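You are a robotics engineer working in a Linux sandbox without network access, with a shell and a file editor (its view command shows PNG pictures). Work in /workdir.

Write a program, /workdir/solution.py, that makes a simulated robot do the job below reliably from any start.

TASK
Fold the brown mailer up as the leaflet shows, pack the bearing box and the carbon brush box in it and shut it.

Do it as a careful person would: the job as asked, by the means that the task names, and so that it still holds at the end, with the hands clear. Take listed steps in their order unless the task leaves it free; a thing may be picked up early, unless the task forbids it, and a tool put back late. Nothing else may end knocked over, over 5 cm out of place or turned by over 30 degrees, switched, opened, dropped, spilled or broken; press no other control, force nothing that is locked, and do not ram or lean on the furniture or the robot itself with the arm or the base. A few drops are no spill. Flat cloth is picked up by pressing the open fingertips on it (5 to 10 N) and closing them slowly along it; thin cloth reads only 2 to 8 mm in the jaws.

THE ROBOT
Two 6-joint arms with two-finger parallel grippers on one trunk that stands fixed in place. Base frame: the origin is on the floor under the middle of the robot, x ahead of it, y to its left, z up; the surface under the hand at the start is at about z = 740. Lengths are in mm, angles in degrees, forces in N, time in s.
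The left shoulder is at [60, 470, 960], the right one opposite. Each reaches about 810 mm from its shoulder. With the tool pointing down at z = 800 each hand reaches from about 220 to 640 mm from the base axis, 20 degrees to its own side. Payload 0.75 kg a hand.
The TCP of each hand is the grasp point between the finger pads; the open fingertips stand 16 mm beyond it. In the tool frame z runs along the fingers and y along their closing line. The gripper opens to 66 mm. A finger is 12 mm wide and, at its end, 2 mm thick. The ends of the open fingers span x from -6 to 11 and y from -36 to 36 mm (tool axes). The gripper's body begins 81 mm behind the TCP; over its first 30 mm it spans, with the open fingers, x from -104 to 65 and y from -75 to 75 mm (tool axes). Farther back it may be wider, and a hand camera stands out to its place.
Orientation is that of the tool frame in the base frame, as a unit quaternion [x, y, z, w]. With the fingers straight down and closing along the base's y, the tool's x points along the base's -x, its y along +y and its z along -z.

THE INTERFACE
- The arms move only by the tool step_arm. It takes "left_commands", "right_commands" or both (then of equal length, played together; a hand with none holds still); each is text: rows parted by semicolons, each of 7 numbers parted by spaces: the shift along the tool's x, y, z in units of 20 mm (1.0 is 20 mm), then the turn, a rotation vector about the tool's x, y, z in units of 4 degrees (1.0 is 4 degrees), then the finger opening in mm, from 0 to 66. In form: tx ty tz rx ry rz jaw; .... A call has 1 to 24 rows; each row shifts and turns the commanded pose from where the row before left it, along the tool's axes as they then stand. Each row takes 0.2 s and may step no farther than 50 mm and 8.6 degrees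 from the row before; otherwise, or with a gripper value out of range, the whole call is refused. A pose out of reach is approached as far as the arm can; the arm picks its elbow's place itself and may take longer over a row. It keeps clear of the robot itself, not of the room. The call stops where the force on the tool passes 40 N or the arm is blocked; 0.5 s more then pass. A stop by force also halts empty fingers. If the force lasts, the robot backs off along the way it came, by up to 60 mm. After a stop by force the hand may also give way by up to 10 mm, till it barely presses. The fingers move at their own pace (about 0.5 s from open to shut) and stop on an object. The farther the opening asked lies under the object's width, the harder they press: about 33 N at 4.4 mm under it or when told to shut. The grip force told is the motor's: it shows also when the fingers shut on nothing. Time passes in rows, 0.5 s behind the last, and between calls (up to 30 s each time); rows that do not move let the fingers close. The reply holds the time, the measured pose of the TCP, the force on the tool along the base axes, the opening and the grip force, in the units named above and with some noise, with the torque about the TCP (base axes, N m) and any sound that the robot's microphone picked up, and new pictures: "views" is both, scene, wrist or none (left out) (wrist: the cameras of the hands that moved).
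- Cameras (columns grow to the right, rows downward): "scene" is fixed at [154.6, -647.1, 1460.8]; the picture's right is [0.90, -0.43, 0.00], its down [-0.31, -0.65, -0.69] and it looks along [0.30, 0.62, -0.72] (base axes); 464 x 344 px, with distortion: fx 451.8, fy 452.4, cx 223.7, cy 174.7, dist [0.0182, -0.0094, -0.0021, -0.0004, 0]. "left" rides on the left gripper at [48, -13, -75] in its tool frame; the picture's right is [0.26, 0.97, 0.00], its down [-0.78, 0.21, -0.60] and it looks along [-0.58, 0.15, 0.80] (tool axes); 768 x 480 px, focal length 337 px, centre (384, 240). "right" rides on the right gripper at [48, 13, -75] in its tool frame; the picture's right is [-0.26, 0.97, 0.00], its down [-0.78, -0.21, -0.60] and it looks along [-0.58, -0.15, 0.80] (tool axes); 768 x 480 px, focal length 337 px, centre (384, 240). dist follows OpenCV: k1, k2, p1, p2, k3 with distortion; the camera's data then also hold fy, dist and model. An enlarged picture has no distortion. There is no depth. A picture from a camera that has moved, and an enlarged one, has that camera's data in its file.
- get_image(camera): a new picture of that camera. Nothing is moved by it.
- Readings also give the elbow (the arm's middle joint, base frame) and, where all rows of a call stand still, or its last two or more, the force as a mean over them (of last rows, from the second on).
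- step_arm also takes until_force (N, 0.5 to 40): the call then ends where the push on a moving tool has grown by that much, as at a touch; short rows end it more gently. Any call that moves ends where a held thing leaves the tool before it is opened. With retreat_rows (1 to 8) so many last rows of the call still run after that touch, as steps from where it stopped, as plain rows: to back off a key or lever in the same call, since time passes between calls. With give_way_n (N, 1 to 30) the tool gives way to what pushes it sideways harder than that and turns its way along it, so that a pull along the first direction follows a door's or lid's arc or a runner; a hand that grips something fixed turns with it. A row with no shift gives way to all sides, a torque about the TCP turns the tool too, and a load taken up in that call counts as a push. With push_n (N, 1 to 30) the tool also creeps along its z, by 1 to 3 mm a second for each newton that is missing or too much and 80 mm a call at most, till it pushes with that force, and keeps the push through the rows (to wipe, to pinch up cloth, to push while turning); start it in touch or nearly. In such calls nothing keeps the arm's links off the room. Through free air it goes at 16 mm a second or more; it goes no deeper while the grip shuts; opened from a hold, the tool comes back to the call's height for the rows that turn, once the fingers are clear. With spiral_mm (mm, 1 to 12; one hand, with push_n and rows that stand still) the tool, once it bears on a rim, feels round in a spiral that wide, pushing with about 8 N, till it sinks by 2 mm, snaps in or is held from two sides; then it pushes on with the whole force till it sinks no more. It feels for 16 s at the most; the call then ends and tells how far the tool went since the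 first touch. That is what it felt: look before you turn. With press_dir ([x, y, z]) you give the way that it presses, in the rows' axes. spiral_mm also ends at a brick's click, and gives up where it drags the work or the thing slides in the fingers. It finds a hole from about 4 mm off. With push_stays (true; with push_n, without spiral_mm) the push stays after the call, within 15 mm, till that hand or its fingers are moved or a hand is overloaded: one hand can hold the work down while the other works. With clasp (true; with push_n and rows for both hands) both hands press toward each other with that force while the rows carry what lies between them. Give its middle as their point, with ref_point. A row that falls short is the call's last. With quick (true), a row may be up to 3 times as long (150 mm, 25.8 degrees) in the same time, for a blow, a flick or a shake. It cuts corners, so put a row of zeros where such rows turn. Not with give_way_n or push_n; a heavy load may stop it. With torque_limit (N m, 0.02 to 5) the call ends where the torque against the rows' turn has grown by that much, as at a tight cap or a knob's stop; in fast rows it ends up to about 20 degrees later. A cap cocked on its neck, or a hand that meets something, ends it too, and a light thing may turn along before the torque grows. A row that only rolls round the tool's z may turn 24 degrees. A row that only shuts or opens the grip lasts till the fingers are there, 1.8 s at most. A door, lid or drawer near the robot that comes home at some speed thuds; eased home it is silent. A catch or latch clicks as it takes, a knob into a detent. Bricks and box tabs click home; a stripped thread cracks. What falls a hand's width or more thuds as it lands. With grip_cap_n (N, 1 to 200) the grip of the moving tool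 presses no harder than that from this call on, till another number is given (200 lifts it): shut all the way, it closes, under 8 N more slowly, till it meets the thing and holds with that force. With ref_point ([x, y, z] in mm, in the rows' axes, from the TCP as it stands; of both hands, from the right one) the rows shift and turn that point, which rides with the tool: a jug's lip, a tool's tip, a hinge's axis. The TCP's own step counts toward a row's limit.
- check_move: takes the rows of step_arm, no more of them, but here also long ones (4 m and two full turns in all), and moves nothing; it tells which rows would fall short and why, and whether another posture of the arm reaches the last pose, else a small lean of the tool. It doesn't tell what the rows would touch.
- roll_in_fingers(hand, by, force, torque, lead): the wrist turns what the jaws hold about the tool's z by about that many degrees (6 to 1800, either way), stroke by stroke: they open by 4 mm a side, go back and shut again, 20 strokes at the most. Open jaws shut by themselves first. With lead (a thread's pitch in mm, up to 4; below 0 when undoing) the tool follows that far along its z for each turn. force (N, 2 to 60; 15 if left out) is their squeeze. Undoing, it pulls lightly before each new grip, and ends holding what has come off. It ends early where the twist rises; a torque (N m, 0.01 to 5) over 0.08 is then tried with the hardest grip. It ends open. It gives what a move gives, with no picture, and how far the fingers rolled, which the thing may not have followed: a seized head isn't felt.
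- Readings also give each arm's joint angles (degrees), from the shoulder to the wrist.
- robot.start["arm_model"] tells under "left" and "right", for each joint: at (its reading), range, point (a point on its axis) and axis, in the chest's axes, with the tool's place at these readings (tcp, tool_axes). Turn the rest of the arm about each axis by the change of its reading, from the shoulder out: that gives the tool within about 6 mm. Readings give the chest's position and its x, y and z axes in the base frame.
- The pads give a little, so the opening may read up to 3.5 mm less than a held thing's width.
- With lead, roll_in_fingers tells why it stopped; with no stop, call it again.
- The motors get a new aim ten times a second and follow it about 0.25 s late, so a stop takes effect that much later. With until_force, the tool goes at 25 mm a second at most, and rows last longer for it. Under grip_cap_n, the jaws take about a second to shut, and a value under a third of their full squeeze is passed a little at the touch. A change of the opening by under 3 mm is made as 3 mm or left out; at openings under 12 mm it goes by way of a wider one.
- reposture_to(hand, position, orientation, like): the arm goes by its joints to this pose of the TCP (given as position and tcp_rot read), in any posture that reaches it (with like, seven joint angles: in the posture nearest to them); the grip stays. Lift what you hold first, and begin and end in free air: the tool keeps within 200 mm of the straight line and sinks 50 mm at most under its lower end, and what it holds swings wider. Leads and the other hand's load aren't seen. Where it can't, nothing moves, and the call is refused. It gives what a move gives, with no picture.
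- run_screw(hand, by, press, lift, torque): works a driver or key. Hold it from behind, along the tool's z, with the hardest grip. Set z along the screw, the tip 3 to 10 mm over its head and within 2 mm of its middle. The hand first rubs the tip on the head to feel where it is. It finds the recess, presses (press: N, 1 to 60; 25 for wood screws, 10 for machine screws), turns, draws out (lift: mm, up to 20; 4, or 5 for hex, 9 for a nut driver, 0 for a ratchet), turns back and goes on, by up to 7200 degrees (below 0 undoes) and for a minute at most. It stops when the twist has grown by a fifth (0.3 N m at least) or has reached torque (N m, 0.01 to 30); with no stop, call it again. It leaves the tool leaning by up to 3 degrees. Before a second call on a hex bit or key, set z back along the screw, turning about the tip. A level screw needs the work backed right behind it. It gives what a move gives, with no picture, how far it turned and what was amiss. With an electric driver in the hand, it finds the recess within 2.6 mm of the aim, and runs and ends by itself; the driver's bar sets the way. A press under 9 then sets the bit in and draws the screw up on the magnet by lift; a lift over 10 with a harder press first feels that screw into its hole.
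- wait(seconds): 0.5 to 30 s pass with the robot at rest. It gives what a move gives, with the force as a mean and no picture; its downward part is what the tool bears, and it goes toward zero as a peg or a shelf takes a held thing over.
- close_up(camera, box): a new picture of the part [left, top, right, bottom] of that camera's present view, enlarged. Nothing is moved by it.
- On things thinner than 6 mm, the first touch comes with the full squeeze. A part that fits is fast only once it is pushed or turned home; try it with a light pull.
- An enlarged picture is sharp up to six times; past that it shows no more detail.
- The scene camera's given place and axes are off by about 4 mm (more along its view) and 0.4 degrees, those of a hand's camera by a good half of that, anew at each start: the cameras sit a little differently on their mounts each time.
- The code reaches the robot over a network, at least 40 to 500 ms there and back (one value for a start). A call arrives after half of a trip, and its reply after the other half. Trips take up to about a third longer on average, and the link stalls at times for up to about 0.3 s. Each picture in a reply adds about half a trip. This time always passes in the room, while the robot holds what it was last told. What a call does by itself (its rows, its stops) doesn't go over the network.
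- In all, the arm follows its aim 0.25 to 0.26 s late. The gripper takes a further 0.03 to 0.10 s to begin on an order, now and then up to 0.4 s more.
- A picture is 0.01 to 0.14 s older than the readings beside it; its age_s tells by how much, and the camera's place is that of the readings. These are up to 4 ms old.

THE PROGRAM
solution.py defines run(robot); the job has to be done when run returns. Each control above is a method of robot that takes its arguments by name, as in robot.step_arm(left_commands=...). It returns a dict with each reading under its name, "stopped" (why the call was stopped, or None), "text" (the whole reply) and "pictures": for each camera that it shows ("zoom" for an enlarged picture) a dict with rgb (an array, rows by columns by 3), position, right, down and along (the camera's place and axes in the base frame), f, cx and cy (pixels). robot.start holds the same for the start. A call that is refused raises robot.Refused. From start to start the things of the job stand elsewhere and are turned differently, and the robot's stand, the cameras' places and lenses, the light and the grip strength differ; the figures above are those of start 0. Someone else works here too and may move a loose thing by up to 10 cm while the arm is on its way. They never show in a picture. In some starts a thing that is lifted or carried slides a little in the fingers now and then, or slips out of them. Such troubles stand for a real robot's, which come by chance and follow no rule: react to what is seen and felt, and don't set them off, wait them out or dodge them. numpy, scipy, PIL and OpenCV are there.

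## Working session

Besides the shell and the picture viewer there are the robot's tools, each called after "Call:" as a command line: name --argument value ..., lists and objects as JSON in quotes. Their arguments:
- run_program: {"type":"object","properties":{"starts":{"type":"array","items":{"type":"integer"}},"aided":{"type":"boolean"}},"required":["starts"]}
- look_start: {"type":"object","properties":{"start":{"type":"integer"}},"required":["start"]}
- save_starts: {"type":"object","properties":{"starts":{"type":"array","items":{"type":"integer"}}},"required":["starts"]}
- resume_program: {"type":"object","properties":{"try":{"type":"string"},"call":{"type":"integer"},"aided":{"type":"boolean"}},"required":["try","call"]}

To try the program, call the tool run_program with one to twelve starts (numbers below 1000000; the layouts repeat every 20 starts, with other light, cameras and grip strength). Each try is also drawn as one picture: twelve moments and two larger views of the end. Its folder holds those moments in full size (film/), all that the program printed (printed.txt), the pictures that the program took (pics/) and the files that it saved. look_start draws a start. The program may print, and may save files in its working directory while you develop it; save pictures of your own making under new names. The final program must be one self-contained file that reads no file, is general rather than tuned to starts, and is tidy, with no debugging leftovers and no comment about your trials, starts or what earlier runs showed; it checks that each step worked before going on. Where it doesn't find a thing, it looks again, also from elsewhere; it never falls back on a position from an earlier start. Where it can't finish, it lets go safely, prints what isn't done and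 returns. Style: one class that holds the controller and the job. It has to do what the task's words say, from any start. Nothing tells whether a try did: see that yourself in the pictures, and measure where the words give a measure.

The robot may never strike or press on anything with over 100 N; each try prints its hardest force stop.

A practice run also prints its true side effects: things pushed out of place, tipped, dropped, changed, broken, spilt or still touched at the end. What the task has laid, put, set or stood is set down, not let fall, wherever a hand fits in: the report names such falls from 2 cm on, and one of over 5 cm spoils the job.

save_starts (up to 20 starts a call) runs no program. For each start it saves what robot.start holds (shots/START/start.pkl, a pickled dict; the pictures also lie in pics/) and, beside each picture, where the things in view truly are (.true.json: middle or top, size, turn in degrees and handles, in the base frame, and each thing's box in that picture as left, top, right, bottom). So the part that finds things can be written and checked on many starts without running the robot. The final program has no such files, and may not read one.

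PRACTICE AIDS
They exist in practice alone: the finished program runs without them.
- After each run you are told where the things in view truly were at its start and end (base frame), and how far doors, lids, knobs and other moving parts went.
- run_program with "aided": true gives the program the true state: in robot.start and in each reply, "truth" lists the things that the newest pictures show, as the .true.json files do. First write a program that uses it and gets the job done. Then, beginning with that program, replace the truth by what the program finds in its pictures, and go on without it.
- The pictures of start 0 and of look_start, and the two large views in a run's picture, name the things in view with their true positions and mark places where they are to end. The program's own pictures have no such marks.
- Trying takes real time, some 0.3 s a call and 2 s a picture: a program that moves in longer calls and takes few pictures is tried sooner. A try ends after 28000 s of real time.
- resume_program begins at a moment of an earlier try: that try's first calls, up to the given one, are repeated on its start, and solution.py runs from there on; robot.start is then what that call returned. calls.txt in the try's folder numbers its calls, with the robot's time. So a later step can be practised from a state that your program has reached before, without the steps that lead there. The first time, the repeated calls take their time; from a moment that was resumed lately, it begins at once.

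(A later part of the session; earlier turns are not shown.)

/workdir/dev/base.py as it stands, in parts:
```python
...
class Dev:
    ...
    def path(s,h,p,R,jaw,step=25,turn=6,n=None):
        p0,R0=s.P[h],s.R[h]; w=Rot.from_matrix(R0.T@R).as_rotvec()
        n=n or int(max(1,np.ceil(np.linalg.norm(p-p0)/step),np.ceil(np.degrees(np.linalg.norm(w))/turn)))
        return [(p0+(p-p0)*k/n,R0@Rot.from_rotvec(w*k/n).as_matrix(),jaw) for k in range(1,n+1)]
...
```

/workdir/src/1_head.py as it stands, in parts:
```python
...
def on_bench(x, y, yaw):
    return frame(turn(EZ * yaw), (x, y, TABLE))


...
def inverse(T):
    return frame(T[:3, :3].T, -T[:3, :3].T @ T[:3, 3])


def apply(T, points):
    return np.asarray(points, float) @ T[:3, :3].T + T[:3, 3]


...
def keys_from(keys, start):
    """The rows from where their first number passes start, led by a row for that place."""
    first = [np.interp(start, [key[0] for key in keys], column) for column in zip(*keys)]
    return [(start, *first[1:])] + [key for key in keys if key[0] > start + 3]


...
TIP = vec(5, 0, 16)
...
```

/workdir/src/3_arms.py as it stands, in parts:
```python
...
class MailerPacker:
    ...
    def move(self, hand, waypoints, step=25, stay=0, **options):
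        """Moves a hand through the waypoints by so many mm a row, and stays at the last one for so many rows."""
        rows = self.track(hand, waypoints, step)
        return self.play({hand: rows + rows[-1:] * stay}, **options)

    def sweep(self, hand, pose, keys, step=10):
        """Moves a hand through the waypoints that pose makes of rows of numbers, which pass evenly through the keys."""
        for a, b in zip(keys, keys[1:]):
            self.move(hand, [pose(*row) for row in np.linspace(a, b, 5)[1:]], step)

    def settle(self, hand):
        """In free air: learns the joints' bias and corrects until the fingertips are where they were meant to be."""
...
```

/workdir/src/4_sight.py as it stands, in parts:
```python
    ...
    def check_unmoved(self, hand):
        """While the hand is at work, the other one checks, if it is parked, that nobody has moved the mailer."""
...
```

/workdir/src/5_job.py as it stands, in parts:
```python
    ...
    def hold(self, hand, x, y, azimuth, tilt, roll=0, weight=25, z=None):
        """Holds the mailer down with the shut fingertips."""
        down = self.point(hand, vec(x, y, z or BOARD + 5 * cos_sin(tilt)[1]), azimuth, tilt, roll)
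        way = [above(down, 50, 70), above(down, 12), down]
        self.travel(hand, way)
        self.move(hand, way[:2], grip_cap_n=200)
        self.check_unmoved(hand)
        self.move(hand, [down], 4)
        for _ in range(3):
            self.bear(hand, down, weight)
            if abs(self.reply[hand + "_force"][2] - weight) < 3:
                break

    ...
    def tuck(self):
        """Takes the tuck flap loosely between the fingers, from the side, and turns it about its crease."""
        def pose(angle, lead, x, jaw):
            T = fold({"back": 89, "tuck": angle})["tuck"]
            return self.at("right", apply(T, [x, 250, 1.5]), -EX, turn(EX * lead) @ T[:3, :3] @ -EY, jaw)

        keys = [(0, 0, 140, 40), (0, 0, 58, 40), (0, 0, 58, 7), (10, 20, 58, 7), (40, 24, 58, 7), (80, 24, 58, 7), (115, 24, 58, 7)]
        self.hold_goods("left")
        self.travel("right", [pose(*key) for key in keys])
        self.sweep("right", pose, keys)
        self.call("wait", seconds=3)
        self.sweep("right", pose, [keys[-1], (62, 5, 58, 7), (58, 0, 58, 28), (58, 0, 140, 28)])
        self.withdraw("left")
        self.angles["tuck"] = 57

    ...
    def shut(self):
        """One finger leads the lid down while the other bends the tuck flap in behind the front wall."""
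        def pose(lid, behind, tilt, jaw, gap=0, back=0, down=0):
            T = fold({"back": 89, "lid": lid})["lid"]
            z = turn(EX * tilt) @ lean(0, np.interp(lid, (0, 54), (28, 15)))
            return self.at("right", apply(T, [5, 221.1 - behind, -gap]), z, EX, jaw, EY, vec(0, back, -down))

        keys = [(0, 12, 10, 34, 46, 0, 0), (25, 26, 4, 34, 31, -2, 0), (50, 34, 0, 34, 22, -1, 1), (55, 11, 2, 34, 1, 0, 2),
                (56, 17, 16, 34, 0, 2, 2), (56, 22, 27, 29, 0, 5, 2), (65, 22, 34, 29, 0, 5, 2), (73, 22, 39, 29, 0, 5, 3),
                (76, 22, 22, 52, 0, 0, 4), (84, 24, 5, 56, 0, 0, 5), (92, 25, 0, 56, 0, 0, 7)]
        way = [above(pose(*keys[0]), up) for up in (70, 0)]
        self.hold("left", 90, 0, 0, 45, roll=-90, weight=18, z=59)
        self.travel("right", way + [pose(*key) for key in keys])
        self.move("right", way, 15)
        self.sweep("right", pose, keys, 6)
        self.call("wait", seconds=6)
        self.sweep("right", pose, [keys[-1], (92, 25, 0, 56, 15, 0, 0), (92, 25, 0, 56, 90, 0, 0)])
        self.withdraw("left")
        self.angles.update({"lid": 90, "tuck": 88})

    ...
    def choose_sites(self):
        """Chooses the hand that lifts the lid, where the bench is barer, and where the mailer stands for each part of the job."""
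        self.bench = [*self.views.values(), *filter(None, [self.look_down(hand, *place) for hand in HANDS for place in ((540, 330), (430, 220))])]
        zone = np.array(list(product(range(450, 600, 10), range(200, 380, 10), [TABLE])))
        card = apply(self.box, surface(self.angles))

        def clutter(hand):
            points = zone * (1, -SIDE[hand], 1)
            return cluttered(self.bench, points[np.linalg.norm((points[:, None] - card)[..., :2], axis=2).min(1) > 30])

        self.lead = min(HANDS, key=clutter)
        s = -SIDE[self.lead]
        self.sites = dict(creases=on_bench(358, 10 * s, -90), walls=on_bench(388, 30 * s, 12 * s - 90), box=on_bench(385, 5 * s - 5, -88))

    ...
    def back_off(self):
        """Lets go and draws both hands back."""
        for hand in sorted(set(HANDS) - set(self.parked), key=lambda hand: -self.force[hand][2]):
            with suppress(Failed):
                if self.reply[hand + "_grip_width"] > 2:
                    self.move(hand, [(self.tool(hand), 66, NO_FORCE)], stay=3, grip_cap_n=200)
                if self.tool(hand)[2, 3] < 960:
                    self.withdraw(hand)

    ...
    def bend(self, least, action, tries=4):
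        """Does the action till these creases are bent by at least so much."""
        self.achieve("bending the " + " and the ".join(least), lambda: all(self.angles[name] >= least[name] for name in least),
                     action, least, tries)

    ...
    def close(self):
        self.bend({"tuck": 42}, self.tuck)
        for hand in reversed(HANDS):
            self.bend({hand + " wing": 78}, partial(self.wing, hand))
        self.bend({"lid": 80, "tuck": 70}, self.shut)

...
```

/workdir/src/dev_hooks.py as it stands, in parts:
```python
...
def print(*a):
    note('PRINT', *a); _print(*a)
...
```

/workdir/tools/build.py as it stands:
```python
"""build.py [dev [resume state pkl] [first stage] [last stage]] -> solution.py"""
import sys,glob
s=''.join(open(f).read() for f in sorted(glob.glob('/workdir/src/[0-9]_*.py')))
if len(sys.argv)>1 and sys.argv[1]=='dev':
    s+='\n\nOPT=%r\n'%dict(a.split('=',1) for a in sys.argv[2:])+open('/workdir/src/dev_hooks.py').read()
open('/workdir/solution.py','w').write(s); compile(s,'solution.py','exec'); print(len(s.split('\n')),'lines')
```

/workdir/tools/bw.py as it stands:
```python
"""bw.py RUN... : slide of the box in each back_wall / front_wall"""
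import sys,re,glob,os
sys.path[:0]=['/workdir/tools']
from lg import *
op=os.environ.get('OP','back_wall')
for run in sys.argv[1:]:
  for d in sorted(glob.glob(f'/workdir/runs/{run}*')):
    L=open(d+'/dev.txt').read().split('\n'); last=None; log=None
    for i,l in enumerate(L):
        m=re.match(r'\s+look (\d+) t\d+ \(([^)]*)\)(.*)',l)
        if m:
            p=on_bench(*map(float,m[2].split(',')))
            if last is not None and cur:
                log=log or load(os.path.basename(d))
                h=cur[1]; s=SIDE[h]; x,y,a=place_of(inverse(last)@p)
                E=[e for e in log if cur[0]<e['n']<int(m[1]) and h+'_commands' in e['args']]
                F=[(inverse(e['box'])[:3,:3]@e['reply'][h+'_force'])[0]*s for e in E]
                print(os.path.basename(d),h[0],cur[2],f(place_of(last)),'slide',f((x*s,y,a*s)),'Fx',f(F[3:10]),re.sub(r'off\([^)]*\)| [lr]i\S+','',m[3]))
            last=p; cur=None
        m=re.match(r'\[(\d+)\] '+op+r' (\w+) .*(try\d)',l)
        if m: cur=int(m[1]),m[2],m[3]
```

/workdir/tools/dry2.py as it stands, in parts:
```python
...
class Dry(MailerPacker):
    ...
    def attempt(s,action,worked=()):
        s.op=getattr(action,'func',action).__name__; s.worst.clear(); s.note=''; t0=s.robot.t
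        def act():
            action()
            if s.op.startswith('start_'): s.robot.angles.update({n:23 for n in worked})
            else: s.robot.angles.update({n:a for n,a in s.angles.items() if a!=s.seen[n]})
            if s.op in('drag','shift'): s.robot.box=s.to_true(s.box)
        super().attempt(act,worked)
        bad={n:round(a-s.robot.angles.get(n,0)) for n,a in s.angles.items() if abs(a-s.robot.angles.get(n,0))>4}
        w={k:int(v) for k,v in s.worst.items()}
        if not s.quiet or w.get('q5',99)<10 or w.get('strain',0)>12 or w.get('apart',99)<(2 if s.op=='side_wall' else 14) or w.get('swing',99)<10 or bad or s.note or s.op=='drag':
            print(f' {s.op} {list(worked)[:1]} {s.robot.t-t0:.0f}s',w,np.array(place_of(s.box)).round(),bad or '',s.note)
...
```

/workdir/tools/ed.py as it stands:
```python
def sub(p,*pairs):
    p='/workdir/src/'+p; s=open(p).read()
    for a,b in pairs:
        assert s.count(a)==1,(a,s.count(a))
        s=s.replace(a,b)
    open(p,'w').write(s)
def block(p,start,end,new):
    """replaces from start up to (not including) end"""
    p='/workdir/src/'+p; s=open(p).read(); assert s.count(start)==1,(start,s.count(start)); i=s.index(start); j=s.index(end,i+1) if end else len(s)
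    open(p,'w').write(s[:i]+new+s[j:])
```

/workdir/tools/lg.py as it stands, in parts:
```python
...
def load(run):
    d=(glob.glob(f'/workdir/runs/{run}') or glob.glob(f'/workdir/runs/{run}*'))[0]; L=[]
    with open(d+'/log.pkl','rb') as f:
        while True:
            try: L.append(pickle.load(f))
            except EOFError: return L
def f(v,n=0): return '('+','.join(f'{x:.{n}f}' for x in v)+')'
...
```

View /workdir/view/m.png

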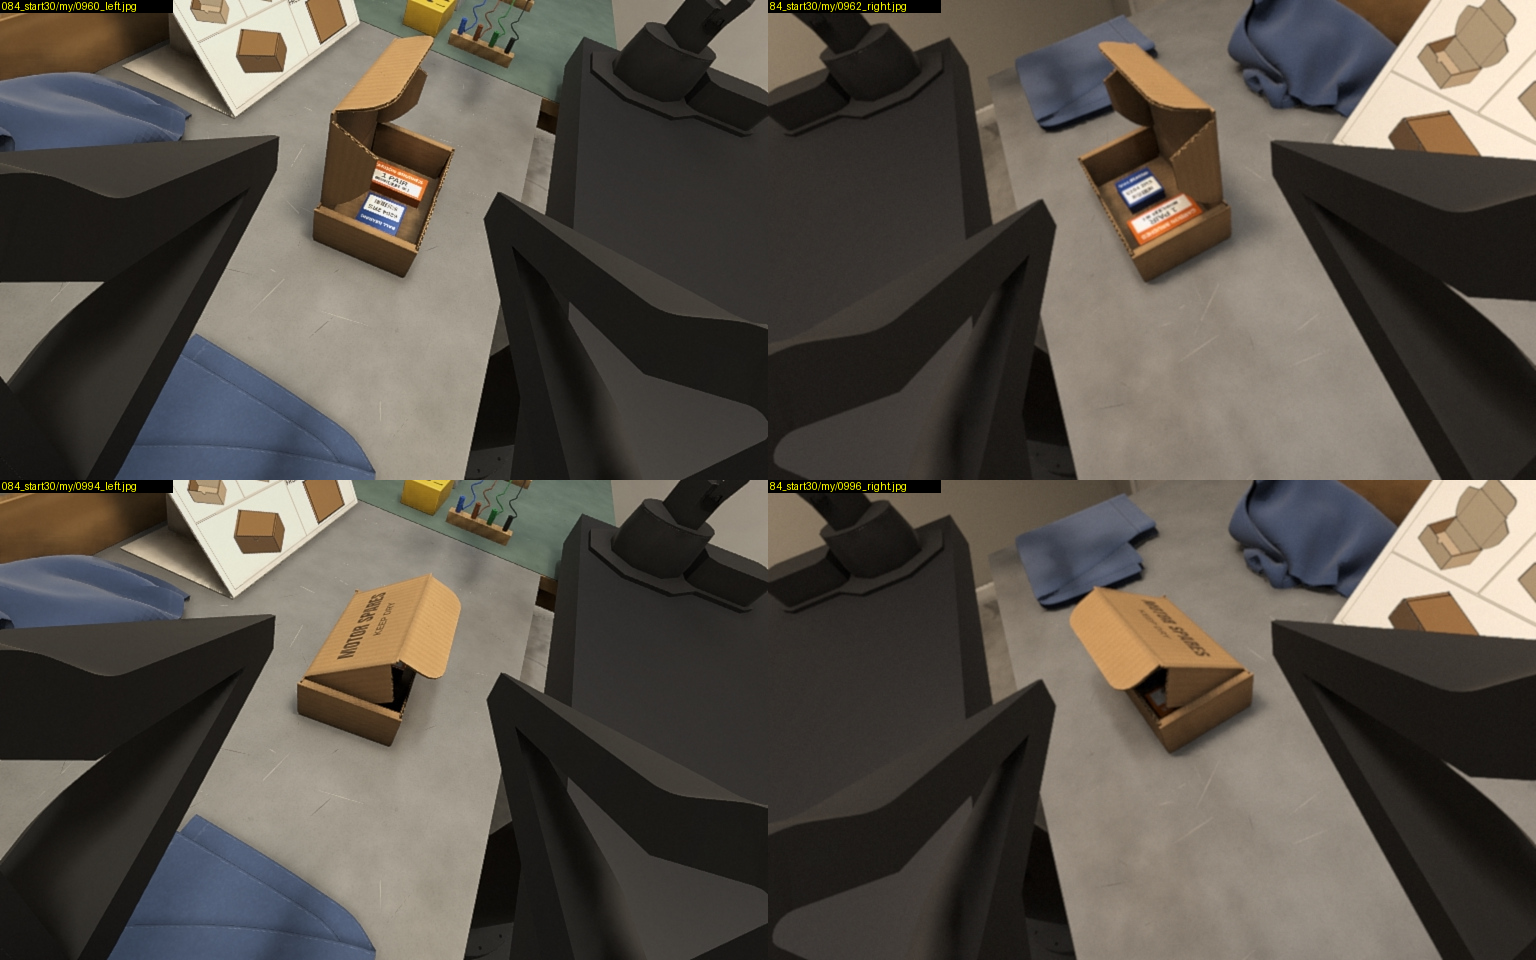

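```bash
cd /workdir; python3 tools/lg.py 084_start30 872 892 | cut -c1-150;  n=$(grep -m1 '] tuck' runs/084_start39/dev.txt | tr -dc '0-9 ' | awk '{print $1}'); python3 tools/lg.py 084_start39 $((n+9)) $((n+22)) | cut -c1-150; grep -A8 -m1 '] shut' runs/075_start35/dev.txt | cut -c1-160; grep -c . runs/084_start30/dev.txt; grep 'look 900' runs/084_start30/dev.txt
```

```text
872 1260 step l(-34,1,24) e(-1.1,1.3,2.0) F(5,3,22) p(0,0,-20) j0/0.0 g23  
873 1264 repo r(137,59,194) e(-3.2,-1.1,-0.7) F(-0,-4,1) p(0,0,0) j66/65.8 g0  
874 1266 step r(137,59,194) e(-2.9,-0.7,-0.6) F(0,-2,2) p(0,0,0) j40/39.8 g0  
875 1269 step r(57,60,193) e(-1.4,0.3,-2.1) F(2,-3,1) p(0,0,0) j40/39.8 g0  
876 1270 step r(56,61,193) e(-2.3,1.2,-2.0) F(2,-3,2) p(0,0,0) j7/7.2 g0  
877 1273 step r(56,55,193) e(-1.6,-0.1,-1.5) F(-1,2,-0) p(0,0,0) j7/7.5 g5  
878 1276 step r(56,38,185) e(-2.0,-2.7,-3.3) F(-1,-1,-2) p(0,0,0) j7/6.5 g18 stopped in row 8 (right hand): the held thing left 
879 1278 step l(-35,1,23) e(-2.3,0.7,1.8) F(-1,2,22) p(0,0,-20) j0/0.0 g23  
880 1278 step r(56,38,184) e(-2.0,-2.9,-4.8) F(-3,1,-10) p(0,0,0) j7/8.0 g14  
881 1282 step r(57,28,168) e(-1.5,-2.8,-4.0) F(1,-1,-2) p(0,0,0) j7/5.8 g16 stopped in row 11 (right hand): the held thing lef 
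882 1283 step l(-35,1,23) e(-2.1,0.7,1.9) F(-2,3,21) p(0,0,-20) j0/0.0 g23  
883 1284 step r(56,29,167) e(-1.5,-2.4,-4.6) F(-3,2,-4) p(0,0,0) j7/5.5 g16  
884 1286 step r(56,31,154) e(-1.6,-2.5,-0.1) F(-1,-6,3) p(0,0,0) j7/5.5 g16  
885 1289 wait  
886 1293 step r(59,35,178) e(1.1,0.5,-2.1) F(-0,-1,-2) p(0,0,0) j7/6.8 g0  
887 1295 step r(59,36,181) e(0.5,1.1,-0.9) F(0,-2,-2) p(0,0,0) j28/27.5 g0  
888 1298 step r(142,36,180) e(1.8,0.9,-1.8) F(-2,4,-3) p(0,0,0) j28/27.5 g0  
889 1300 step l(-32,-2,30) e(1.2,-2.1,-3.2) F(0,0,-2) p(0,0,0) j0/0.0 g24  
890 1301 step l(-35,-29,132) e(-1.5,0.7,-2.6) F(-1,0,-1) p(0,0,0) j0/0.0 g23  
891 1303 repo l(-133,-45,187) e(1.0,0.9,1.8) F(5,0,0) p(0,0,0) j0/0.0 g23  
892 1306 repo l(-229,-28,267) e(-0.1,0.8,0.9) F(2,4,-1) p(0,0,0) j0/0.0 g23  
751 1203 repo r(140,61,195) e(-0.3,0.7,-0.0) F(1,-3,2) p(0,0,0) j66/65.6 g0  
752 1205 step r(139,61,195) e(-0.8,0.7,0.3) F(1,-3,1) p(0,0,0) j40/39.6 g0  
753 1208 step r(58,60,194) e(-0.1,0.5,-0.6) F(2,-4,1) p(0,0,0) j40/39.6 g0  
754 1209 step r(57,61,194) e(-0.9,1.4,-0.8) F(1,-2,2) p(0,0,0) j7/7.3 g0  
755 1212 step r(57,55,194) e(-1.3,-0.3,-0.9) F(-1,5,-4) p(0,0,0) j7/6.7 g14  
756 1215 step r(57,40,188) e(-1.0,-1.3,-0.4) F(0,2,0) p(0,0,0) j7/7.6 g13  
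757 1218 step r(57,29,171) e(-1.4,-1.9,-0.2) F(-0,-0,2) p(0,0,0) j7/7.4 g12  
758 1221 step r(57,33,156) e(-1.1,-0.2,1.8) F(0,-0,0) p(0,0,0) j7/8.7 g10 stopped in row 8 (right hand): the held thing left 
759 1222 step l(-33,0,24) e(-0.3,0.3,2.1) F(7,5,22) p(0,0,-22) j0/0.0 g19  
760 1223 step r(57,32,155) e(-1.2,-1.2,1.1) F(-3,2,-0) p(0,0,0) j7/8.6 g10  
761 1226 wait  
762 1228 step r(57,30,160) e(-0.9,-4.5,-20.4) F(2,-1,1) p(0,0,0) j7/7.0 g0 stopped in row 5 (right hand): the held thing left 
763 1229 step l(-34,-0,24) e(-1.0,-0.4,2.1) F(5,5,22) p(0,0,-22) j0/0.0 g19  
764 1233 step r(59,33,177) e(0.6,-1.0,-3.5) F(-0,-0,-2) p(0,0,0) j7/6.7 g0  
[861] shut L T try0
REFUSED reposture_to (31,14,0,114,59,45,-10) it found no way there; nothing moved
   879  stopped in row 1 (right hand): the held thing left the tool; the commanded pose is now the measured one
  look 899 t1515 (375,-7,-88) off(0.3,0.3,0.5) L84/? T90/? lt95/90
PRINT The mailer is folded, packed and shut.
cpu 23 time 1515.1 calls 899
142
  look 900 t1316 (383,-10,-87) off(0.6,1.0,-0.7) T61/63 lt97/92 ri90/86
```

```bash
cd /workdir; python3 tools/lg.py 084_start30 968 986 all | cut -c1-150; tail -20 runs/084_start30/printed.txt; grep -h "has been moved" runs/0{70,75,84}_*/dev.txt | wc -l;  grep -B1 -A1 "has been moved" runs/0{70,75}_*/dev.txt runs/084_start38/dev.txt | cut -c1-170 | head -40
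```

```text
968 1433 step l(-88,2,63) e(2.3,1.7,3.8) F(-1,-1,2) p(0,0,0) j0/0.0 g25 r(225,-50,267) e(0.1,-0.1,1.1) F(0,2,-1) p(0,0,0) j66/65.8 g0  
969 1434 step l(-91,-1,58) e(-0.9,-1.3,-0.9) F(3,2,15) p(0,0,-14) j0/0.0 g25 r(225,-50,267) e(0.1,-0.1,1.0) F(-1,2,-1) p(0,0,0) j66/65.8 g0  
970 1437 repo l(-92,-2,57) e(-2.2,-1.7,-1.9) F(1,3,13) p(0,0,-14) j0/0.0 g24 r(4,88,219) e(-1.2,-1.8,-0.8) F(4,-5,-2) p(0,0,0) j66/65.8 g0  
971 1438 step l(-92,-2,57) e(-2.2,-1.7,-2.0) F(2,1,14) p(0,0,-14) j0/0.0 g24 r(3,89,219) e(-1.6,-1.2,-0.8) F(5,-6,-1) p(0,0,0) j34/33.8 g0  
972 1440 step l(-92,-2,57) e(-2.2,-1.8,-2.0) F(1,2,14) p(0,0,-14) j0/0.0 g24 r(4,89,151) e(-1.0,-0.8,0.7) F(-2,1,2) p(0,0,0) j34/33.8 g0  
973 1443 step l(-93,-3,56) e(-2.5,-3.1,-2.5) F(3,1,12) p(0,0,-14) j0/0.0 g25 r(5,34,144) e(-0.0,-2.4,-1.2) F(-5,7,-1) p(-0,-2,0) j34/33.2 g0  
974 1445 step l(-92,-4,56) e(-1.6,-3.9,-2.6) F(4,2,12) p(0,0,-14) j0/0.0 g25 r(6,0,124) e(1.0,1.2,0.2) F(0,3,3) p(-0,-1,-1) j34/33.5 g0  
975 1447 step l(-92,-4,56) e(-1.5,-3.9,-2.6) F(3,2,14) p(0,0,-14) j0/0.0 g24 r(5,-39,115) e(-0.0,-1.0,-1.1) F(-5,4,1) p(0,0,-2) j34/33.8 g0  
976 1449 step l(-92,-4,56) e(-1.8,-3.6,-2.7) F(-0,0,13) p(0,0,-14) j0/0.0 g24 r(4,-37,108) e(-0.9,-3.6,1.7) F(-2,-2,4) p(0,2,-2) j34/34.2 g2  
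977 1450 step l(-97,-7,45) e(-7.4,-6.5,-13.9) F(1,1,1) p(0,0,-14) j0/0.0 g25 r(8,-20,104) e(3.1,5.9,2.3) F(-5,1,0) p(0,5,-2) j29/29.0 g0  
978 1452 step l(-98,-7,45) e(-7.8,-6.9,-14.5) F(-0,1,1) p(0,0,-14) j0/0.0 g24 r(9,-26,90) e(3.8,6.5,2.0) F(-1,-0,4) p(0,5,-2) j29/29.2 g1  
979 1453 step l(-98,-8,44) e(-8.3,-7.7,-15.2) F(0,1,2) p(0,0,-14) j0/0.0 g25 r(8,-29,77) e(3.4,7.0,0.5) F(-2,1,2) p(0,5,-3) j29/29.2 g1  
980 1455 step l(-99,-8,43) e(-8.6,-8.0,-15.8) F(-1,1,1) p(0,0,-14) j0/0.0 g24 r(8,-51,66) e(2.9,-0.6,-4.6) F(3,-1,2) p(0,0,-4) j52/52.2 g1  
981 1457 step l(-99,-8,43) e(-8.8,-8.3,-16.0) F(0,1,1) p(0,0,-14) j0/0.0 g25 r(7,-56,63) e(1.7,-1.2,-2.8) F(6,-3,3) p(0,0,-5) j56/55.0 g0  
982 1459 step l(-99,-8,43) e(-9.0,-8.5,-16.4) F(0,0,0) p(0,0,-14) j0/0.0 g24 r(5,-55,62) e(0.1,-0.3,5.0) F(8,-6,14) p(0,0,-7) j56/54.5 g0  
983 1465 wait l(-100,-9,41) e(-9.6,-8.9,-17.7) F(1,-0,0) p(0,0,-14) j0/0.0 g24 r(5,-55,61) e(-0.4,0.1,4.4) F(7,-5,13) p(0,0,-7) j56/54.5 g0  
984 1467 step l(-100,-9,41) e(-9.7,-8.9,-17.8) F(-0,-0,2) p(0,0,-14) j0/0.0 g25 r(5,-55,74) e(0.5,0.4,2.1) F(-1,1,-1) p(0,0,0) j56/55.0 g0  
985 1469 step l(-100,-9,41) e(-9.7,-9.0,-18.1) F(-1,0,1) p(0,0,-14) j0/0.0 g25 r(5,-58,146) e(-0.4,-1.8,-1.2) F(1,0,-2) p(0,0,0) j56/55.0 g0  
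986 1471 step l(-88,0,72) e(1.8,0.3,1.0) F(-0,-1,-2) p(0,0,0) j0/0.0 g24 r(4,-58,147) e(-1.4,-1.2,0.7) F(-0,0,-3) p(0,0,0) j56/55.0 g0  
Trouble: the mailer has been moved
Trouble: the mailer has been moved
Trouble: the mailer has been moved
Trouble: the mailer has been moved
Trouble: the mailer has been moved
Trouble: the right hand can't reach its work
Trouble: the mailer has been moved
Trouble: the mailer has been moved
Trouble: the mailer has been moved
Trouble: the mailer has been moved
Trouble: the mailer has been moved
Trouble: the right hand can't reach its work
Trouble: the mailer has been moved
Trouble: the mailer has been moved
Trouble: the mailer has been moved
Trouble: the mailer has been moved
Trouble: the mailer has been moved
Trouble: the right hand can't reach its work
Stopped, as bending the lid and the tuck didn't work. Not done: shutting the lid.
17
runs/070_start6/dev.txt-[996] shift try0
runs/070_start6/dev.txt:PRINT Trouble: the mailer has been moved
runs/070_start6/dev.txt-  look 1009 t1844 (376,-10,-86) off(-0.4,-1.1,0.3) lt93/86 ri91/86
--
runs/084_start38/dev.txt-[1020] <lambda> try0
runs/084_start38/dev.txt:PRINT Trouble: the mailer has been moved
runs/084_start38/dev.txt-  look 1046 t1825 (377,1,-86) off(0.5,1.3,0.6) rt95/91
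```

```bash
cd /workdir; cat > /tmp/d.py <<'E'
import sys,os; sys.path[:0]=['/workdir/tools']
from lg import *
for d in sorted(glob.glob('/workdir/runs/07[05]_*')+glob.glob('/workdir/runs/084_*')):
    E=[e for e in load(os.path.basename(d)) if e['op']=='shut' and e['force']['left'].any()]
    if E:
        P=[apply(inverse(e['box'])@e['tool']['left'],TIP) for e in E[:15]]
        off=[l for l in open(d+'/dev.txt').read().split('] shut')[0].split('\n') if 'look' in l][-1]
        print(os.path.basename(d),f(P[0],1),f(P[4],1),f(P[8],1),f(P[-1],1),f(inverse(E[4]['box'])[:3,:3]@E[4]['reply']['left_force']),re.search(r'off\S+',off)[0],re.findall(r'l[toi]\d\S+',off))
E
python3 /tmp/d.py
```

```text
070_start2 (-91.0,0.1,58.4) (-93.0,-1.1,58.2) (-92.6,-1.8,58.2) (-93.0,-1.9,58.2) (0,3,18) off(-0.5,-0.5,0.2) ['lt98/86', 'li88/93']
070_start4 (-90.0,1.0,58.4) (-90.7,-0.8,58.3) (-90.8,-1.6,58.2) (-90.6,-2.2,58.1) (2,1,17) off(-0.1,0.8,0.1) ['lt97/93']
070_start6 (-93.3,1.0,55.7) (-95.2,-0.4,55.3) (-95.2,-1.6,55.1) (-95.5,-1.9,55.2) (1,3,17) off(-0.8,-0.8,0.3) ['lt93/86']
070_start7 (-88.6,1.0,58.0) (-90.4,-0.5,58.0) (-90.5,-1.1,58.4) (-91.1,-1.4,58.0) (2,3,17) off(0.4,0.2,0.3) []
075_start32 (-89.7,-0.2,58.4) (-90.5,-1.2,58.5) (-90.6,-1.7,58.4) (-91.0,-2.0,58.4) (2,2,16) off(-1.1,0.6,0.1) ['lt97/88']
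075_start35 (-90.5,0.2,58.7) (-92.3,-0.7,58.6) (-92.1,-1.4,58.6) (-92.3,-1.4,58.6) (4,2,17) off(-0.3,-0.1,0.1) ['lt95/90']
084_start30 (-90.9,-1.3,58.1) (-92.5,-3.1,56.5) (-97.4,-6.5,45.1) (-99.6,-8.9,41.3) (3,1,12) off(0.1,0.6,-0.7) ['lt97/92']
084_start31 (-89.7,-1.0,57.5) (-91.1,-1.4,57.4) (-91.1,-2.3,57.7) (-91.4,-2.4,57.6) (4,2,16) off(0.4,0.5,-0.5) ['lt98/83', 'li88/96']
084_start38 (-88.4,-0.3,58.0) (-89.5,-1.1,57.8) (-89.5,-1.9,58.0) (-89.9,-1.9,57.8) (4,4,16) off(-0.3,1.0,0.7) []
084_start39 (-89.6,0.8,58.2) (-90.7,0.1,58.3) (-90.6,-0.9,58.2) (-91.1,-1.2,58.0) (4,5,17) off(1.7,-0.2,-0.1) ['lt95/89']
```

```bash
cd /workdir; cat > /tmp/e.py <<'E'
exec(open('/workdir/tools/ed.py').read())
sub('5_job.py',
('''        self.check_unmoved(hand)
        self.move(hand, [down], 4)
''','''        self.check_unmoved(hand)
        self.settle(hand)
        self.move(hand, [down], 4)
'''),
('''        keys = [(0, 0, 140, 40), (0, 0, 58, 40), (0, 0, 58, 7), (10, 20, 58, 7), (40, 24, 58, 7), (80, 24, 58, 7), (115, 24, 58, 7)]
''','''        start, end = self.seen["tuck"], 115 + 4 * self.tries
        keys = [(start, 0, 140, 40), (start, 0, 58, 40), (start, 0, 58, 7), (start + 10, 20, 58, 7), (80, 24, 58, 7), (end, 24, 58, 7)]
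'''),
('''        keys = [(0, 12, 10, 34, 46, 0, 0), (25, 26, 4, 34, 31, -2, 0), (50, 34, 0, 34, 22, -1, 1), (55, 11, 2, 34, 1, 0, 2),
                (56, 17, 16, 34, 0, 2, 2), (56, 22, 27, 29, 0, 5, 2), (65, 22, 34, 29, 0, 5, 2), (73, 22, 39, 29, 0, 5, 3),
                (76, 22, 22, 52, 0, 0, 4), (84, 24, 5, 56, 0, 0, 5), (92, 25, 0, 56, 0, 0, 7)]
''','''        keys = keys_from([(0, 12, 10, 34, 46, 0, 0), (25, 26, 4, 34, 31, -2, 0), (50, 34, 0, 34, 22, -1, 1), (55, 11, 2, 34, 1, 0, 2),
                          (56, 17, 16, 34, 0, 2, 2), (56, 22, 27, 29, 0, 5, 2), (65, 22, 34, 29, 0, 5, 2), (73, 22, 39, 29, 0, 5, 3),
                          (76, 22, 22, 52, 0, 0, 4), (84, 24, 5, 56, 0, 0, 5), (92, 25, 0, 56, 0, 0, 7)], np.clip(self.seen["lid"] - 5, 0, 45))
'''),
('''self.hold("left", 90, 0, 0, 45,''','''self.hold("left", 88, 0, 0, 45,'''),
('''        self.move("right", way, 15)
        self.sweep("right", pose, keys, 6)
''','''        self.move("right", way, 15)
        self.site = None  # Under the lid, the front wall can't be taken any more to slide the mailer.
        self.sweep("right", pose, keys, 6)
'''),
('self.bend({"tuck": 42}, self.tuck)','self.bend({"tuck": 52}, self.tuck)'),
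)
E
python3 /tmp/e.py; (python3 tools/dry2.py 5 3 9 > /tmp/d1.txt 2>&1 &  python3 tools/dry2.py 1 2 13 > /tmp/d2.txt 2>&1; wait); cat /tmp/d1.txt /tmp/d2.txt | cut -c1-170
```

```text
layout 5 [391. -26. -36.]
 choose_sites [] 28s {'swing': 99, 'q5': 54, 'strain': -82, 'apart': 316} [392. -23. -36.]  right
 make_room [] 37s {'swing': 99, 'q5': 19, 'strain': -18, 'apart': 402} [392. -23. -36.]   carb->[ 360. -300.  -90.]
 drag [] 30s {'swing': 77, 'q5': 8, 'strain': -21, 'apart': 224} [358. -10. -90.]  
 drag [] 27s {'swing': 67, 'q5': 24, 'strain': -45, 'apart': 234} [ 388.  -30. -102.]  
 side_wall ['left outer'] 87s {'swing': 20, 'q5': 29, 'strain': -32, 'apart': 2} [385. -10. -88.] {'left top': 14, 'left inner': -7} 
 lock_side [] 27s {'swing': 23, 'q5': 56, 'strain': -41, 'apart': 239} [385. -10. -88.] {'left top': 9} 
 side_wall ['right outer'] 91s {'swing': 32, 'q5': 27, 'strain': -46, 'apart': 2} [385. -10. -88.] {'left top': 10, 'right top': 9} 
 lock_side [] 20s {'swing': 35, 'q5': 56, 'strain': -54, 'apart': 242} [385. -10. -88.] {'left top': 10, 'right top': 11, 'right inner': -5} 
 <lambda> [] 40s {'swing': 46, 'q5': 26, 'strain': -5, 'apart': 180} [385. -10. -88.] {'left top': 10, 'right top': 11, 'right inner': -5}  bear->[387.  17. -88.]
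 <lambda> [] 36s {'swing': 41, 'q5': 49, 'strain': -29, 'apart': 189} [385. -10. -88.] {'left top': 10, 'right top': 11, 'right inner': -5}  carb->[390. -44. -88.]
 tuck ['tuck'] 70s {'swing': 40, 'q5': 45, 'strain': -11, 'apart': 42} [385. -10. -88.] {'left top': 10, 'right top': 11, 'right inner': -5} 
 wing ['right wing'] 58s {'swing': 21, 'q5': 45, 'strain': -11, 'apart': 29} [385. -10. -88.] {'left top': 10, 'right top': 11, 'right inner': -5} 
 wing ['left wing'] 62s {'swing': 34, 'q5': 42, 'strain': -13, 'apart': 29} [385. -10. -88.] {'left top': 10, 'right top': 11, 'right inner': -5} 
 shut ['lid'] 70s {'swing': 24, 'q5': 28, 'strain': -6, 'apart': 21} [385. -10. -88.] {'left top': 10, 'right top': 11, 'right inner': -5} 
The mailer is folded, packed and shut.
 sim 1384s calls 679 pics 109 cpu 17
layout 3 [ 400. -139.  -92.]
 calibrate [] 123s {'swing': 51, 'q5': 35, 'strain': 18, 'apart': 78} [ 400. -141.  -92.]  
 choose_sites [] 28s {'swing': 99, 'q5': 44, 'strain': -82, 'apart': 316} [ 400. -141.  -92.]  right
 make_room [] 37s {'swing': 99, 'q5': 44, 'strain': -3, 'apart': 410} [ 400. -141.  -92.]   bear->[540. 180. -90.]
 drag [] 33s {'swing': 84, 'q5': 28, 'strain': -82, 'apart': 190} [358. -10. -90.]  
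 drag [] 27s {'swing': 67, 'q5': 28, 'strain': -45, 'apart': 234} [ 388.  -30. -102.]  
 side_wall ['left outer'] 87s {'swing': 21, 'q5': 31, 'strain': -32, 'apart': 2} [385. -10. -88.] {'left top': 14, 'left inner': -7} 
 lock_side [] 27s {'swing': 23, 'q5': 54, 'strain': -42, 'apart': 239} [385. -10. -88.] {'left top': 14, 'left inner': -7} 
 side_wall ['right outer'] 91s {'swing': 32, 'q5': 30, 'strain': -46, 'apart': 2} [385. -10. -88.] {'left top': 14, 'right top': 9, 'left inner': -7} 
 lock_side [] 20s {'swing': 35, 'q5': 57, 'strain': -54, 'apart': 242} [385. -10. -88.] {'left top': 14, 'right top': 9, 'left inner': -7} 
 <lambda> [] 43s {'swing': 46, 'q5': 48, 'strain': 5, 'apart': 180} [385. -10. -88.] {'left top': 14, 'right top': 9, 'left inner': -7}  bear->[387.  17. -88.]
 <lambda> [] 36s {'swing': 29, 'q5': 43, 'strain': -29, 'apart': 189} [385. -10. -88.] {'left top': 14, 'right top': 9, 'left inner': -7}  carb->[390. -44. -88.]
 tuck ['tuck'] 70s {'swing': 41, 'q5': 48, 'strain': -11, 'apart': 42} [385. -10. -88.] {'left top': 14, 'right top': 9, 'left inner': -7} 
 wing ['right wing'] 58s {'swing': 21, 'q5': 48, 'strain': -11, 'apart': 29} [385. -10. -88.] {'left top': 14, 'right top': 9, 'left inner': -7} 
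 wing ['left wing'] 62s {'swing': 34, 'q5': 44, 'strain': -13, 'apart': 29} [385. -10. -88.] {'left top': 14, 'right top': 10, 'left inner': -7} 
 shut ['lid'] 70s {'swing': 24, 'q5': 29, 'strain': -6, 'apart': 21} [385. -10. -88.] {'left top': 14, 'right top': 9, 'left inner': -7} 
The mailer is folded, packed and shut.
 sim 1398s calls 683 pics 109 cpu 16
layout 9 [353. -64. -18.]
 calibrate [] 116s {'swing': 56, 'q5': 43, 'strain': 14, 'apart': 71} [353. -63. -18.]  
Trouble: the right hand can't reach [282.  32. 878.]
 start_back ['back'] 51s {'swing': 68, 'q5': 5, 'strain': 36, 'apart': 51} [353. -63. -18.]  
Trouble: the right hand can't reach [282.  32. 878.]
 start_back ['back'] 51s {'swing': 68, 'q5': 5, 'strain': 36, 'apart': 51} [353. -63. -18.]  
Trouble: the right hand can't reach [282.  32. 878.]
 start_back ['back'] 51s {'swing': 68, 'q5': 5, 'strain': 36, 'apart': 51} [353. -63. -18.]  
Trouble: the right hand can't reach [282.  32. 878.]
 start_back ['back'] 51s {'swing': 68, 'q5': 5, 'strain': 36, 'apart': 51} [353. -63. -18.]  
 choose_sites [] 28s {'swing': 99, 'q5': 46, 'strain': -82, 'apart': 316} [353. -63. -18.]  right
 make_room [] 37s {'swing': 88, 'q5': 30, 'strain': -82, 'apart': 450} [353. -63. -18.]   bear->[470. 270. -90.]
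 drag [] 32s {'swing': 77, 'q5': 49, 'strain': 0, 'apart': 139} [358. -15. -83.]  
 drag [] 27s {'swing': 78, 'q5': 21, 'strain': -68, 'apart': 246} [358. -10. -90.]  
 drag [] 27s {'swing': 70, 'q5': 26, 'strain': -45, 'apart': 234} [ 388.  -30. -102.]  
 side_wall ['left outer'] 87s {'swing': 20, 'q5': 29, 'strain': -32, 'apart': 2} [385. -10. -88.] {'left top': 9} 
 lock_side [] 27s {'swing': 23, 'q5': 55, 'strain': -41, 'apart': 239} [385. -10. -88.] {'left top': 9} 
 side_wall ['right outer'] 91s {'swing': 32, 'q5': 29, 'strain': -45, 'apart': 2} [385. -10. -88.] {'left top': 9, 'right top': 8} 
 lock_side [] 20s {'swing': 35, 'q5': 58, 'strain': -54, 'apart': 241} [385. -10. -88.] {'left top': 10, 'right top': 9} 
 <lambda> [] 40s {'swing': 45, 'q5': 30, 'strain': -5, 'apart': 179} [385. -10. -88.] {'left top': 10, 'right top': 9}  bear->[387.  17. -88.]
 <lambda> [] 36s {'swing': 41, 'q5': 47, 'strain': -29, 'apart': 189} [385. -10. -88.] {'left top': 10, 'right top': 9}  carb->[390. -44. -88.]
 tuck ['tuck'] 70s {'swing': 42, 'q5': 46, 'strain': -11, 'apart': 42} [385. -10. -88.] {'left top': 10, 'right top': 9} 
 wing ['right wing'] 58s {'swing': 21, 'q5': 47, 'strain': -11, 'apart': 29} [385. -10. -88.] {'left top': 10, 'right top': 9} 
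 wing ['left wing'] 62s {'swing': 34, 'q5': 42, 'strain': -13, 'apart': 29} [385. -10. -88.] {'left top': 10, 'right top': 9} 
 shut ['lid'] 70s {'swing': 24, 'q5': 28, 'strain': -6, 'apart': 21} [385. -10. -88.] {'left top': 10, 'right top': 9} 
The mailer is folded, packed and shut.
 sim 1617s calls 818 pics 124 cpu 18
layout 1 [ 355.   30. -120.]
 choose_sites [] 28s {'swing': 99, 'q5': 43, 'strain': -82, 'apart': 316} [ 358.   30. -120.]  left
 make_room [] 37s {'swing': 99, 'q5': 16, 'strain': -60, 'apart': 431} [ 358.   30. -120.]   bear->[420. 390. -90.]
 drag [] 27s {'swing': 83, 'q5': 25, 'strain': -56, 'apart': 230} [358.  10. -90.]  
 drag [] 27s {'swing': 80, 'q5': 19, 'strain': -82, 'apart': 248} [388.  30. -78.]  
 side_wall ['left outer'] 84s {'swing': 30, 'q5': 30, 'strain': -40, 'apart': 2} [385.   0. -88.] {'left top': 9} 
 lock_side [] 20s {'swing': 34, 'q5': 53, 'strain': -49, 'apart': 239} [385.   0. -88.] {'left top': 8} 
 side_wall ['right outer'] 84s {'swing': 32, 'q5': 27, 'strain': -38, 'apart': 2} [385.  -0. -88.] {'left top': 8, 'right top': 8} 
 lock_side [] 20s {'swing': 36, 'q5': 60, 'strain': -46, 'apart': 242} [385.  -0. -88.] {'left top': 8, 'right top': 9} 
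 <lambda> [] 36s {'swing': 33, 'q5': 41, 'strain': -14, 'apart': 180} [385.  -0. -88.] {'left top': 8, 'right top': 9}  bear->[387.  27. -88.]
 <lambda> [] 36s {'swing': 41, 'q5': 37, 'strain': -21, 'apart': 189} [385.  -0. -88.] {'left top': 8, 'right top': 9}  carb->[390. -34. -88.]
 tuck ['tuck'] 66s {'swing': 30, 'q5': 45, 'strain': -11, 'apart': 42} [385.  -0. -88.] {'left top': 8, 'right top': 9} 
 wing ['right wing'] 58s {'swing': 21, 'q5': 45, 'strain': -11, 'apart': 29} [385.  -0. -88.] {'left top': 8, 'right top': 9} 
 wing ['left wing'] 58s {'swing': 20, 'q5': 49, 'strain': -13, 'apart': 29} [385.  -0. -88.] {'left top': 8, 'right top': 9} 
 shut ['lid'] 70s {'swing': 24, 'q5': 32, 'strain': 0, 'apart': 21} [385.  -0. -88.] {'left top': 8, 'right top': 9} 
The mailer is folded, packed and shut.
 sim 1346s calls 669 pics 109 cpu 16
layout 2 [ 340. -144. -105.]
 calibrate [] 120s {'swing': 59, 'q5': 38, 'strain': 23, 'apart': 79} [ 338. -144. -105.]  
 choose_sites [] 28s {'swing': 99, 'q5': 46, 'strain': -82, 'apart': 316} [ 338. -144. -105.]  right
 make_room [] 37s {'swing': 99, 'q5': 34, 'strain': -18, 'apart': 395} [ 338. -144. -105.]   bear->[540. 180. -90.]
 drag [] 33s {'swing': 83, 'q5': 19, 'strain': -28, 'apart': 190} [358. -10. -90.]  
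 drag [] 27s {'swing': 69, 'q5': 23, 'strain': -45, 'apart': 234} [ 388.  -30. -102.]  
 side_wall ['left outer'] 87s {'swing': 20, 'q5': 28, 'strain': -32, 'apart': 2} [385. -10. -88.] {'left top': 9} 
 lock_side [] 27s {'swing': 23, 'q5': 56, 'strain': -42, 'apart': 239} [385. -10. -88.] {'left top': 9} 
 side_wall ['right outer'] 91s {'swing': 32, 'q5': 26, 'strain': -46, 'apart': 2} [384. -10. -88.] {'left top': 9, 'right top': 10, 'right inner': -4} 
 lock_side [] 20s {'swing': 35, 'q5': 59, 'strain': -54, 'apart': 242} [384. -10. -88.] {'left top': 9, 'right top': 10, 'right inner': -4} 
 <lambda> [] 43s {'swing': 46, 'q5': 44, 'strain': 4, 'apart': 180} [384. -10. -88.] {'left top': 9, 'right top': 10, 'right inner': -4}  bear->[386.  17. -88.]
 <lambda> [] 36s {'swing': 41, 'q5': 52, 'strain': -29, 'apart': 189} [384. -10. -88.] {'left top': 9, 'right top': 10, 'right inner': -4}  carb->[390. -44. -88.]
 tuck ['tuck'] 70s {'swing': 41, 'q5': 45, 'strain': -11, 'apart': 42} [384. -10. -88.] {'left top': 9, 'right top': 10, 'right inner': -4} 
 wing ['right wing'] 58s {'swing': 21, 'q5': 45, 'strain': -11, 'apart': 29} [384. -10. -88.] {'left top': 9, 'right top': 10, 'right inner': -4} 
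 wing ['left wing'] 62s {'swing': 34, 'q5': 45, 'strain': -13, 'apart': 29} [384. -10. -88.] {'left top': 9, 'right top': 10, 'right inner': -4} 
 shut ['lid'] 70s {'swing': 24, 'q5': 29, 'strain': -6, 'apart': 21} [384. -10. -88.] {'left top': 9, 'right top': 10, 'right inner': -5} 
The mailer is folded, packed and shut.
 sim 1395s calls 682 pics 109 cpu 17
layout 13 [ 361. -115.   -3.]
 calibrate [] 120s {'swing': 54, 'q5': 38, 'strain': 21, 'apart': 70} [ 360. -114.   -3.]  
 choose_sites [] 28s {'swing': 99, 'q5': 46, 'strain': -82, 'apart': 316} [ 360. -115.   -3.]  right
 make_room [] 37s {'swing': 43, 'q5': 28, 'strain': -75, 'apart': 439} [ 360. -115.   -3.]   bear->[510. 240. -90.]
 make_room [] 37s {'swing': 99, 'q5': 18, 'strain': -60, 'apart': 391} [ 360. -115.   -3.]   carb->[ 420. -390.  -90.]
 drag [] 32s {'swing': 78, 'q5': 35, 'strain': -4, 'apart': 138} [358. -21. -81.]  
 drag [] 27s {'swing': 77, 'q5': 18, 'strain': -65, 'apart': 245} [358. -10. -90.]  
 drag [] 27s {'swing': 67, 'q5': 24, 'strain': -45, 'apart': 234} [ 388.  -30. -102.]  
 side_wall ['left outer'] 87s {'swing': 20, 'q5': 29, 'strain': -32, 'apart': 2} [385. -10. -88.] {'left top': 9} 
 lock_side [] 27s {'swing': 23, 'q5': 56, 'strain': -41, 'apart': 239} [385. -10. -88.] {'left top': 9} 
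 side_wall ['right outer'] 91s {'swing': 31, 'q5': 27, 'strain': -46, 'apart': 2} [385. -10. -88.] {'left top': 9, 'right top': 10} 
 lock_side [] 20s {'swing': 35, 'q5': 56, 'strain': -54, 'apart': 241} [385. -10. -88.] {'left top': 9, 'right top': 10, 'right inner': -4} 
 <lambda> [] 40s {'swing': 45, 'q5': 35, 'strain': -5, 'apart': 180} [385. -10. -88.] {'left top': 9, 'right top': 10, 'right inner': -4}  bear->[387.  17. -88.]
 <lambda> [] 36s {'swing': 41, 'q5': 49, 'strain': -29, 'apart': 189} [385. -10. -88.] {'left top': 9, 'right top': 10, 'right inner': -4}  carb->[390. -44. -88.]
 tuck ['tuck'] 70s {'swing': 41, 'q5': 45, 'strain': -11, 'apart': 42} [385. -10. -88.] {'left top': 9, 'right top': 10, 'right inner': -4} 
 wing ['right wing'] 58s {'swing': 21, 'q5': 45, 'strain': -11, 'apart': 29} [385. -10. -88.] {'left top': 9, 'right top': 10, 'right inner': -4} 
 wing ['left wing'] 62s {'swing': 34, 'q5': 42, 'strain': -13, 'apart': 29} [385. -10. -88.] {'left top': 9, 'right top': 10, 'right inner': -4} 
 shut ['lid'] 70s {'swing': 24, 'q5': 28, 'strain': -6, 'apart': 21} [385. -10. -88.] {'left top': 9, 'right top': 10, 'right inner': -4} 
The mailer is folded, packed and shut.
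 sim 1455s calls 713 pics 117 cpu 18
```

```bash
cd /workdir; cat > /tmp/e.py <<'E'
exec(open('/workdir/tools/ed.py').read())
sub('5_job.py',
('''        with suppress(Failed):
            self.bend({"back": 11}, self.start_back)
''',''),
('creases=on_bench(358,','creases=on_bench(351,'))
E
python3 /tmp/e.py; sed -i "s/if abs(a-s.robot.angles.get(n,0))>4}/if abs(a-s.robot.angles.get(n,0))>4 and n[-3:] not in('top','ner')}/; s/(2 if s.op=='side_wall'/(1 if s.op=='side_wall'/; s/ or s.note or s.op=='drag':/ or (s.note and s.op=='make_room'):/" tools/dry2.py;  (python3 tools/dry2.py 0 1 2 3 4 5 6 7 8 9 > /tmp/d1.txt 2>&1 &  python3 tools/dry2.py 10 11 12 13 14 15 16 17 18 19 > /tmp/d2.txt 2>&1; wait); cat /tmp/d1.txt /tmp/d2.txt | grep -v 'calibrate\|The mailer is' | sed "s/'swing'.*'strain'//; s/ sim .*calls/ calls/; s/pics.*//; s/   */ /g; s/'apart'.*  *\(bear\|carb\)/\1/" | paste -sd' ' | sed 's/layout/\n/g; s/\[\] [0-9]*s//g' | cut -c1-260
```

```text
 0 [357. -37. -59.]  make_room  {: -72, bear->[460. 260. -90.]  calls 680  
 1 [ 355. 30. -120.]  make_room  {: -60, bear->[420. 390. -90.]  shut ['lid'] 70s {: 0, 'apart': 21} [385. -0. -88.] {'tuck': -4}   calls 669  
 2 [ 340. -144. -105.]  make_room  {: -23, bear->[540. 190. -90.]  calls 682  
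 3 [ 400. -139. -92.]  make_room  {: -3, bear->[540. 190. -90.]  calls 683  
 4 [352. 74. -85.]  make_room  {: -33, bear->[380. 350. -90.]  make_room  {: -82, carb->[ 510. -260. -90.]  shut ['lid'] 70s {: 0, 'apart': 21} [384. 0. -88.] {'tuck': -4}   calls 689  
 5 [391. -26. -36.]  make_room  {: -80, bear->[450. 290. -90.]  make_room  {: -18, carb->[ 360. -300. -90.]  drag  {: -21, 'apart': 224} [351. -10. -90.]   calls 697  
 6 [355. -75. 0.]  make_room  {: -49, bear->[540. 240. -90.]  calls 695  
 7 [359. -31. -83.]  calls 652  
 8 [344. 108. -94.]  make_room  {: -82, bear->[460. 400. -90.]  make_room  {: -82, carb->[ 510. -260. -90.]  shut ['lid'] 70s {: 0, 'apart': 21} [384. 0. -88.] {'tuck': -4}   calls 686  
 9 [353. -64. -18.]  make_room  {: -82, bear->[470. 270. -90.]  calls 694  
 10 [ 342. -133. -92.]  make_room  {: -23, bear->[540. 190. -90.]  calls 682  
 11 [352. -30. -73.]  make_room  {: -33, bear->[380. 310. -90.]  calls 669  
 12 [344. 71. -79.]  make_room  {: -60, bear->[420. 390. -90.]  make_room  {: -62, carb->[ 530. -250. -90.]  calls 688  
 13 [ 361. -115. -3.]  make_room  {: -75, bear->[510. 240. -90.]  make_room  {: -60, carb->[ 420. -390. -90.]  calls 714  
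 14 [ 346. -102. -85.]  make_room  {: -23, bear->[540. 190. -90.]  calls 684  
 15 [341. -11. -90.]  make_room  {: -18, carb->[ 360. -300. -90.]  calls 664  
 16 [341. -44. -72.]  make_room  {: -58, bear->[410. 260. -90.]  calls 679  
 17 [345. 23. -87.]  make_room  {: -60, bear->[420. 390. -90.]  start_side ['right inner'] 47s {: 13, 'apart': 210} [348. 23. -87.]   shut ['lid'] 70s {: 0, 'apart': 21} [384. 0. -88.] {'tuck': -4}   calls 654  
 18 [348. 139. -93.]  make_room  {: -82, bear->[460. 400. -90.]  make_room  {: -62, carb->[ 530. -250. -90.]  calls 686  
 19 [344. 12. -86.]  make_room  {: -43, bear->[390. 290. -90.]  make_room  {: -18, carb->[ 360. -300. -90.]  calls 697 
```

```bash
cd /workdir; python3 tools/build.py dev
```

```text
1531 lines
```

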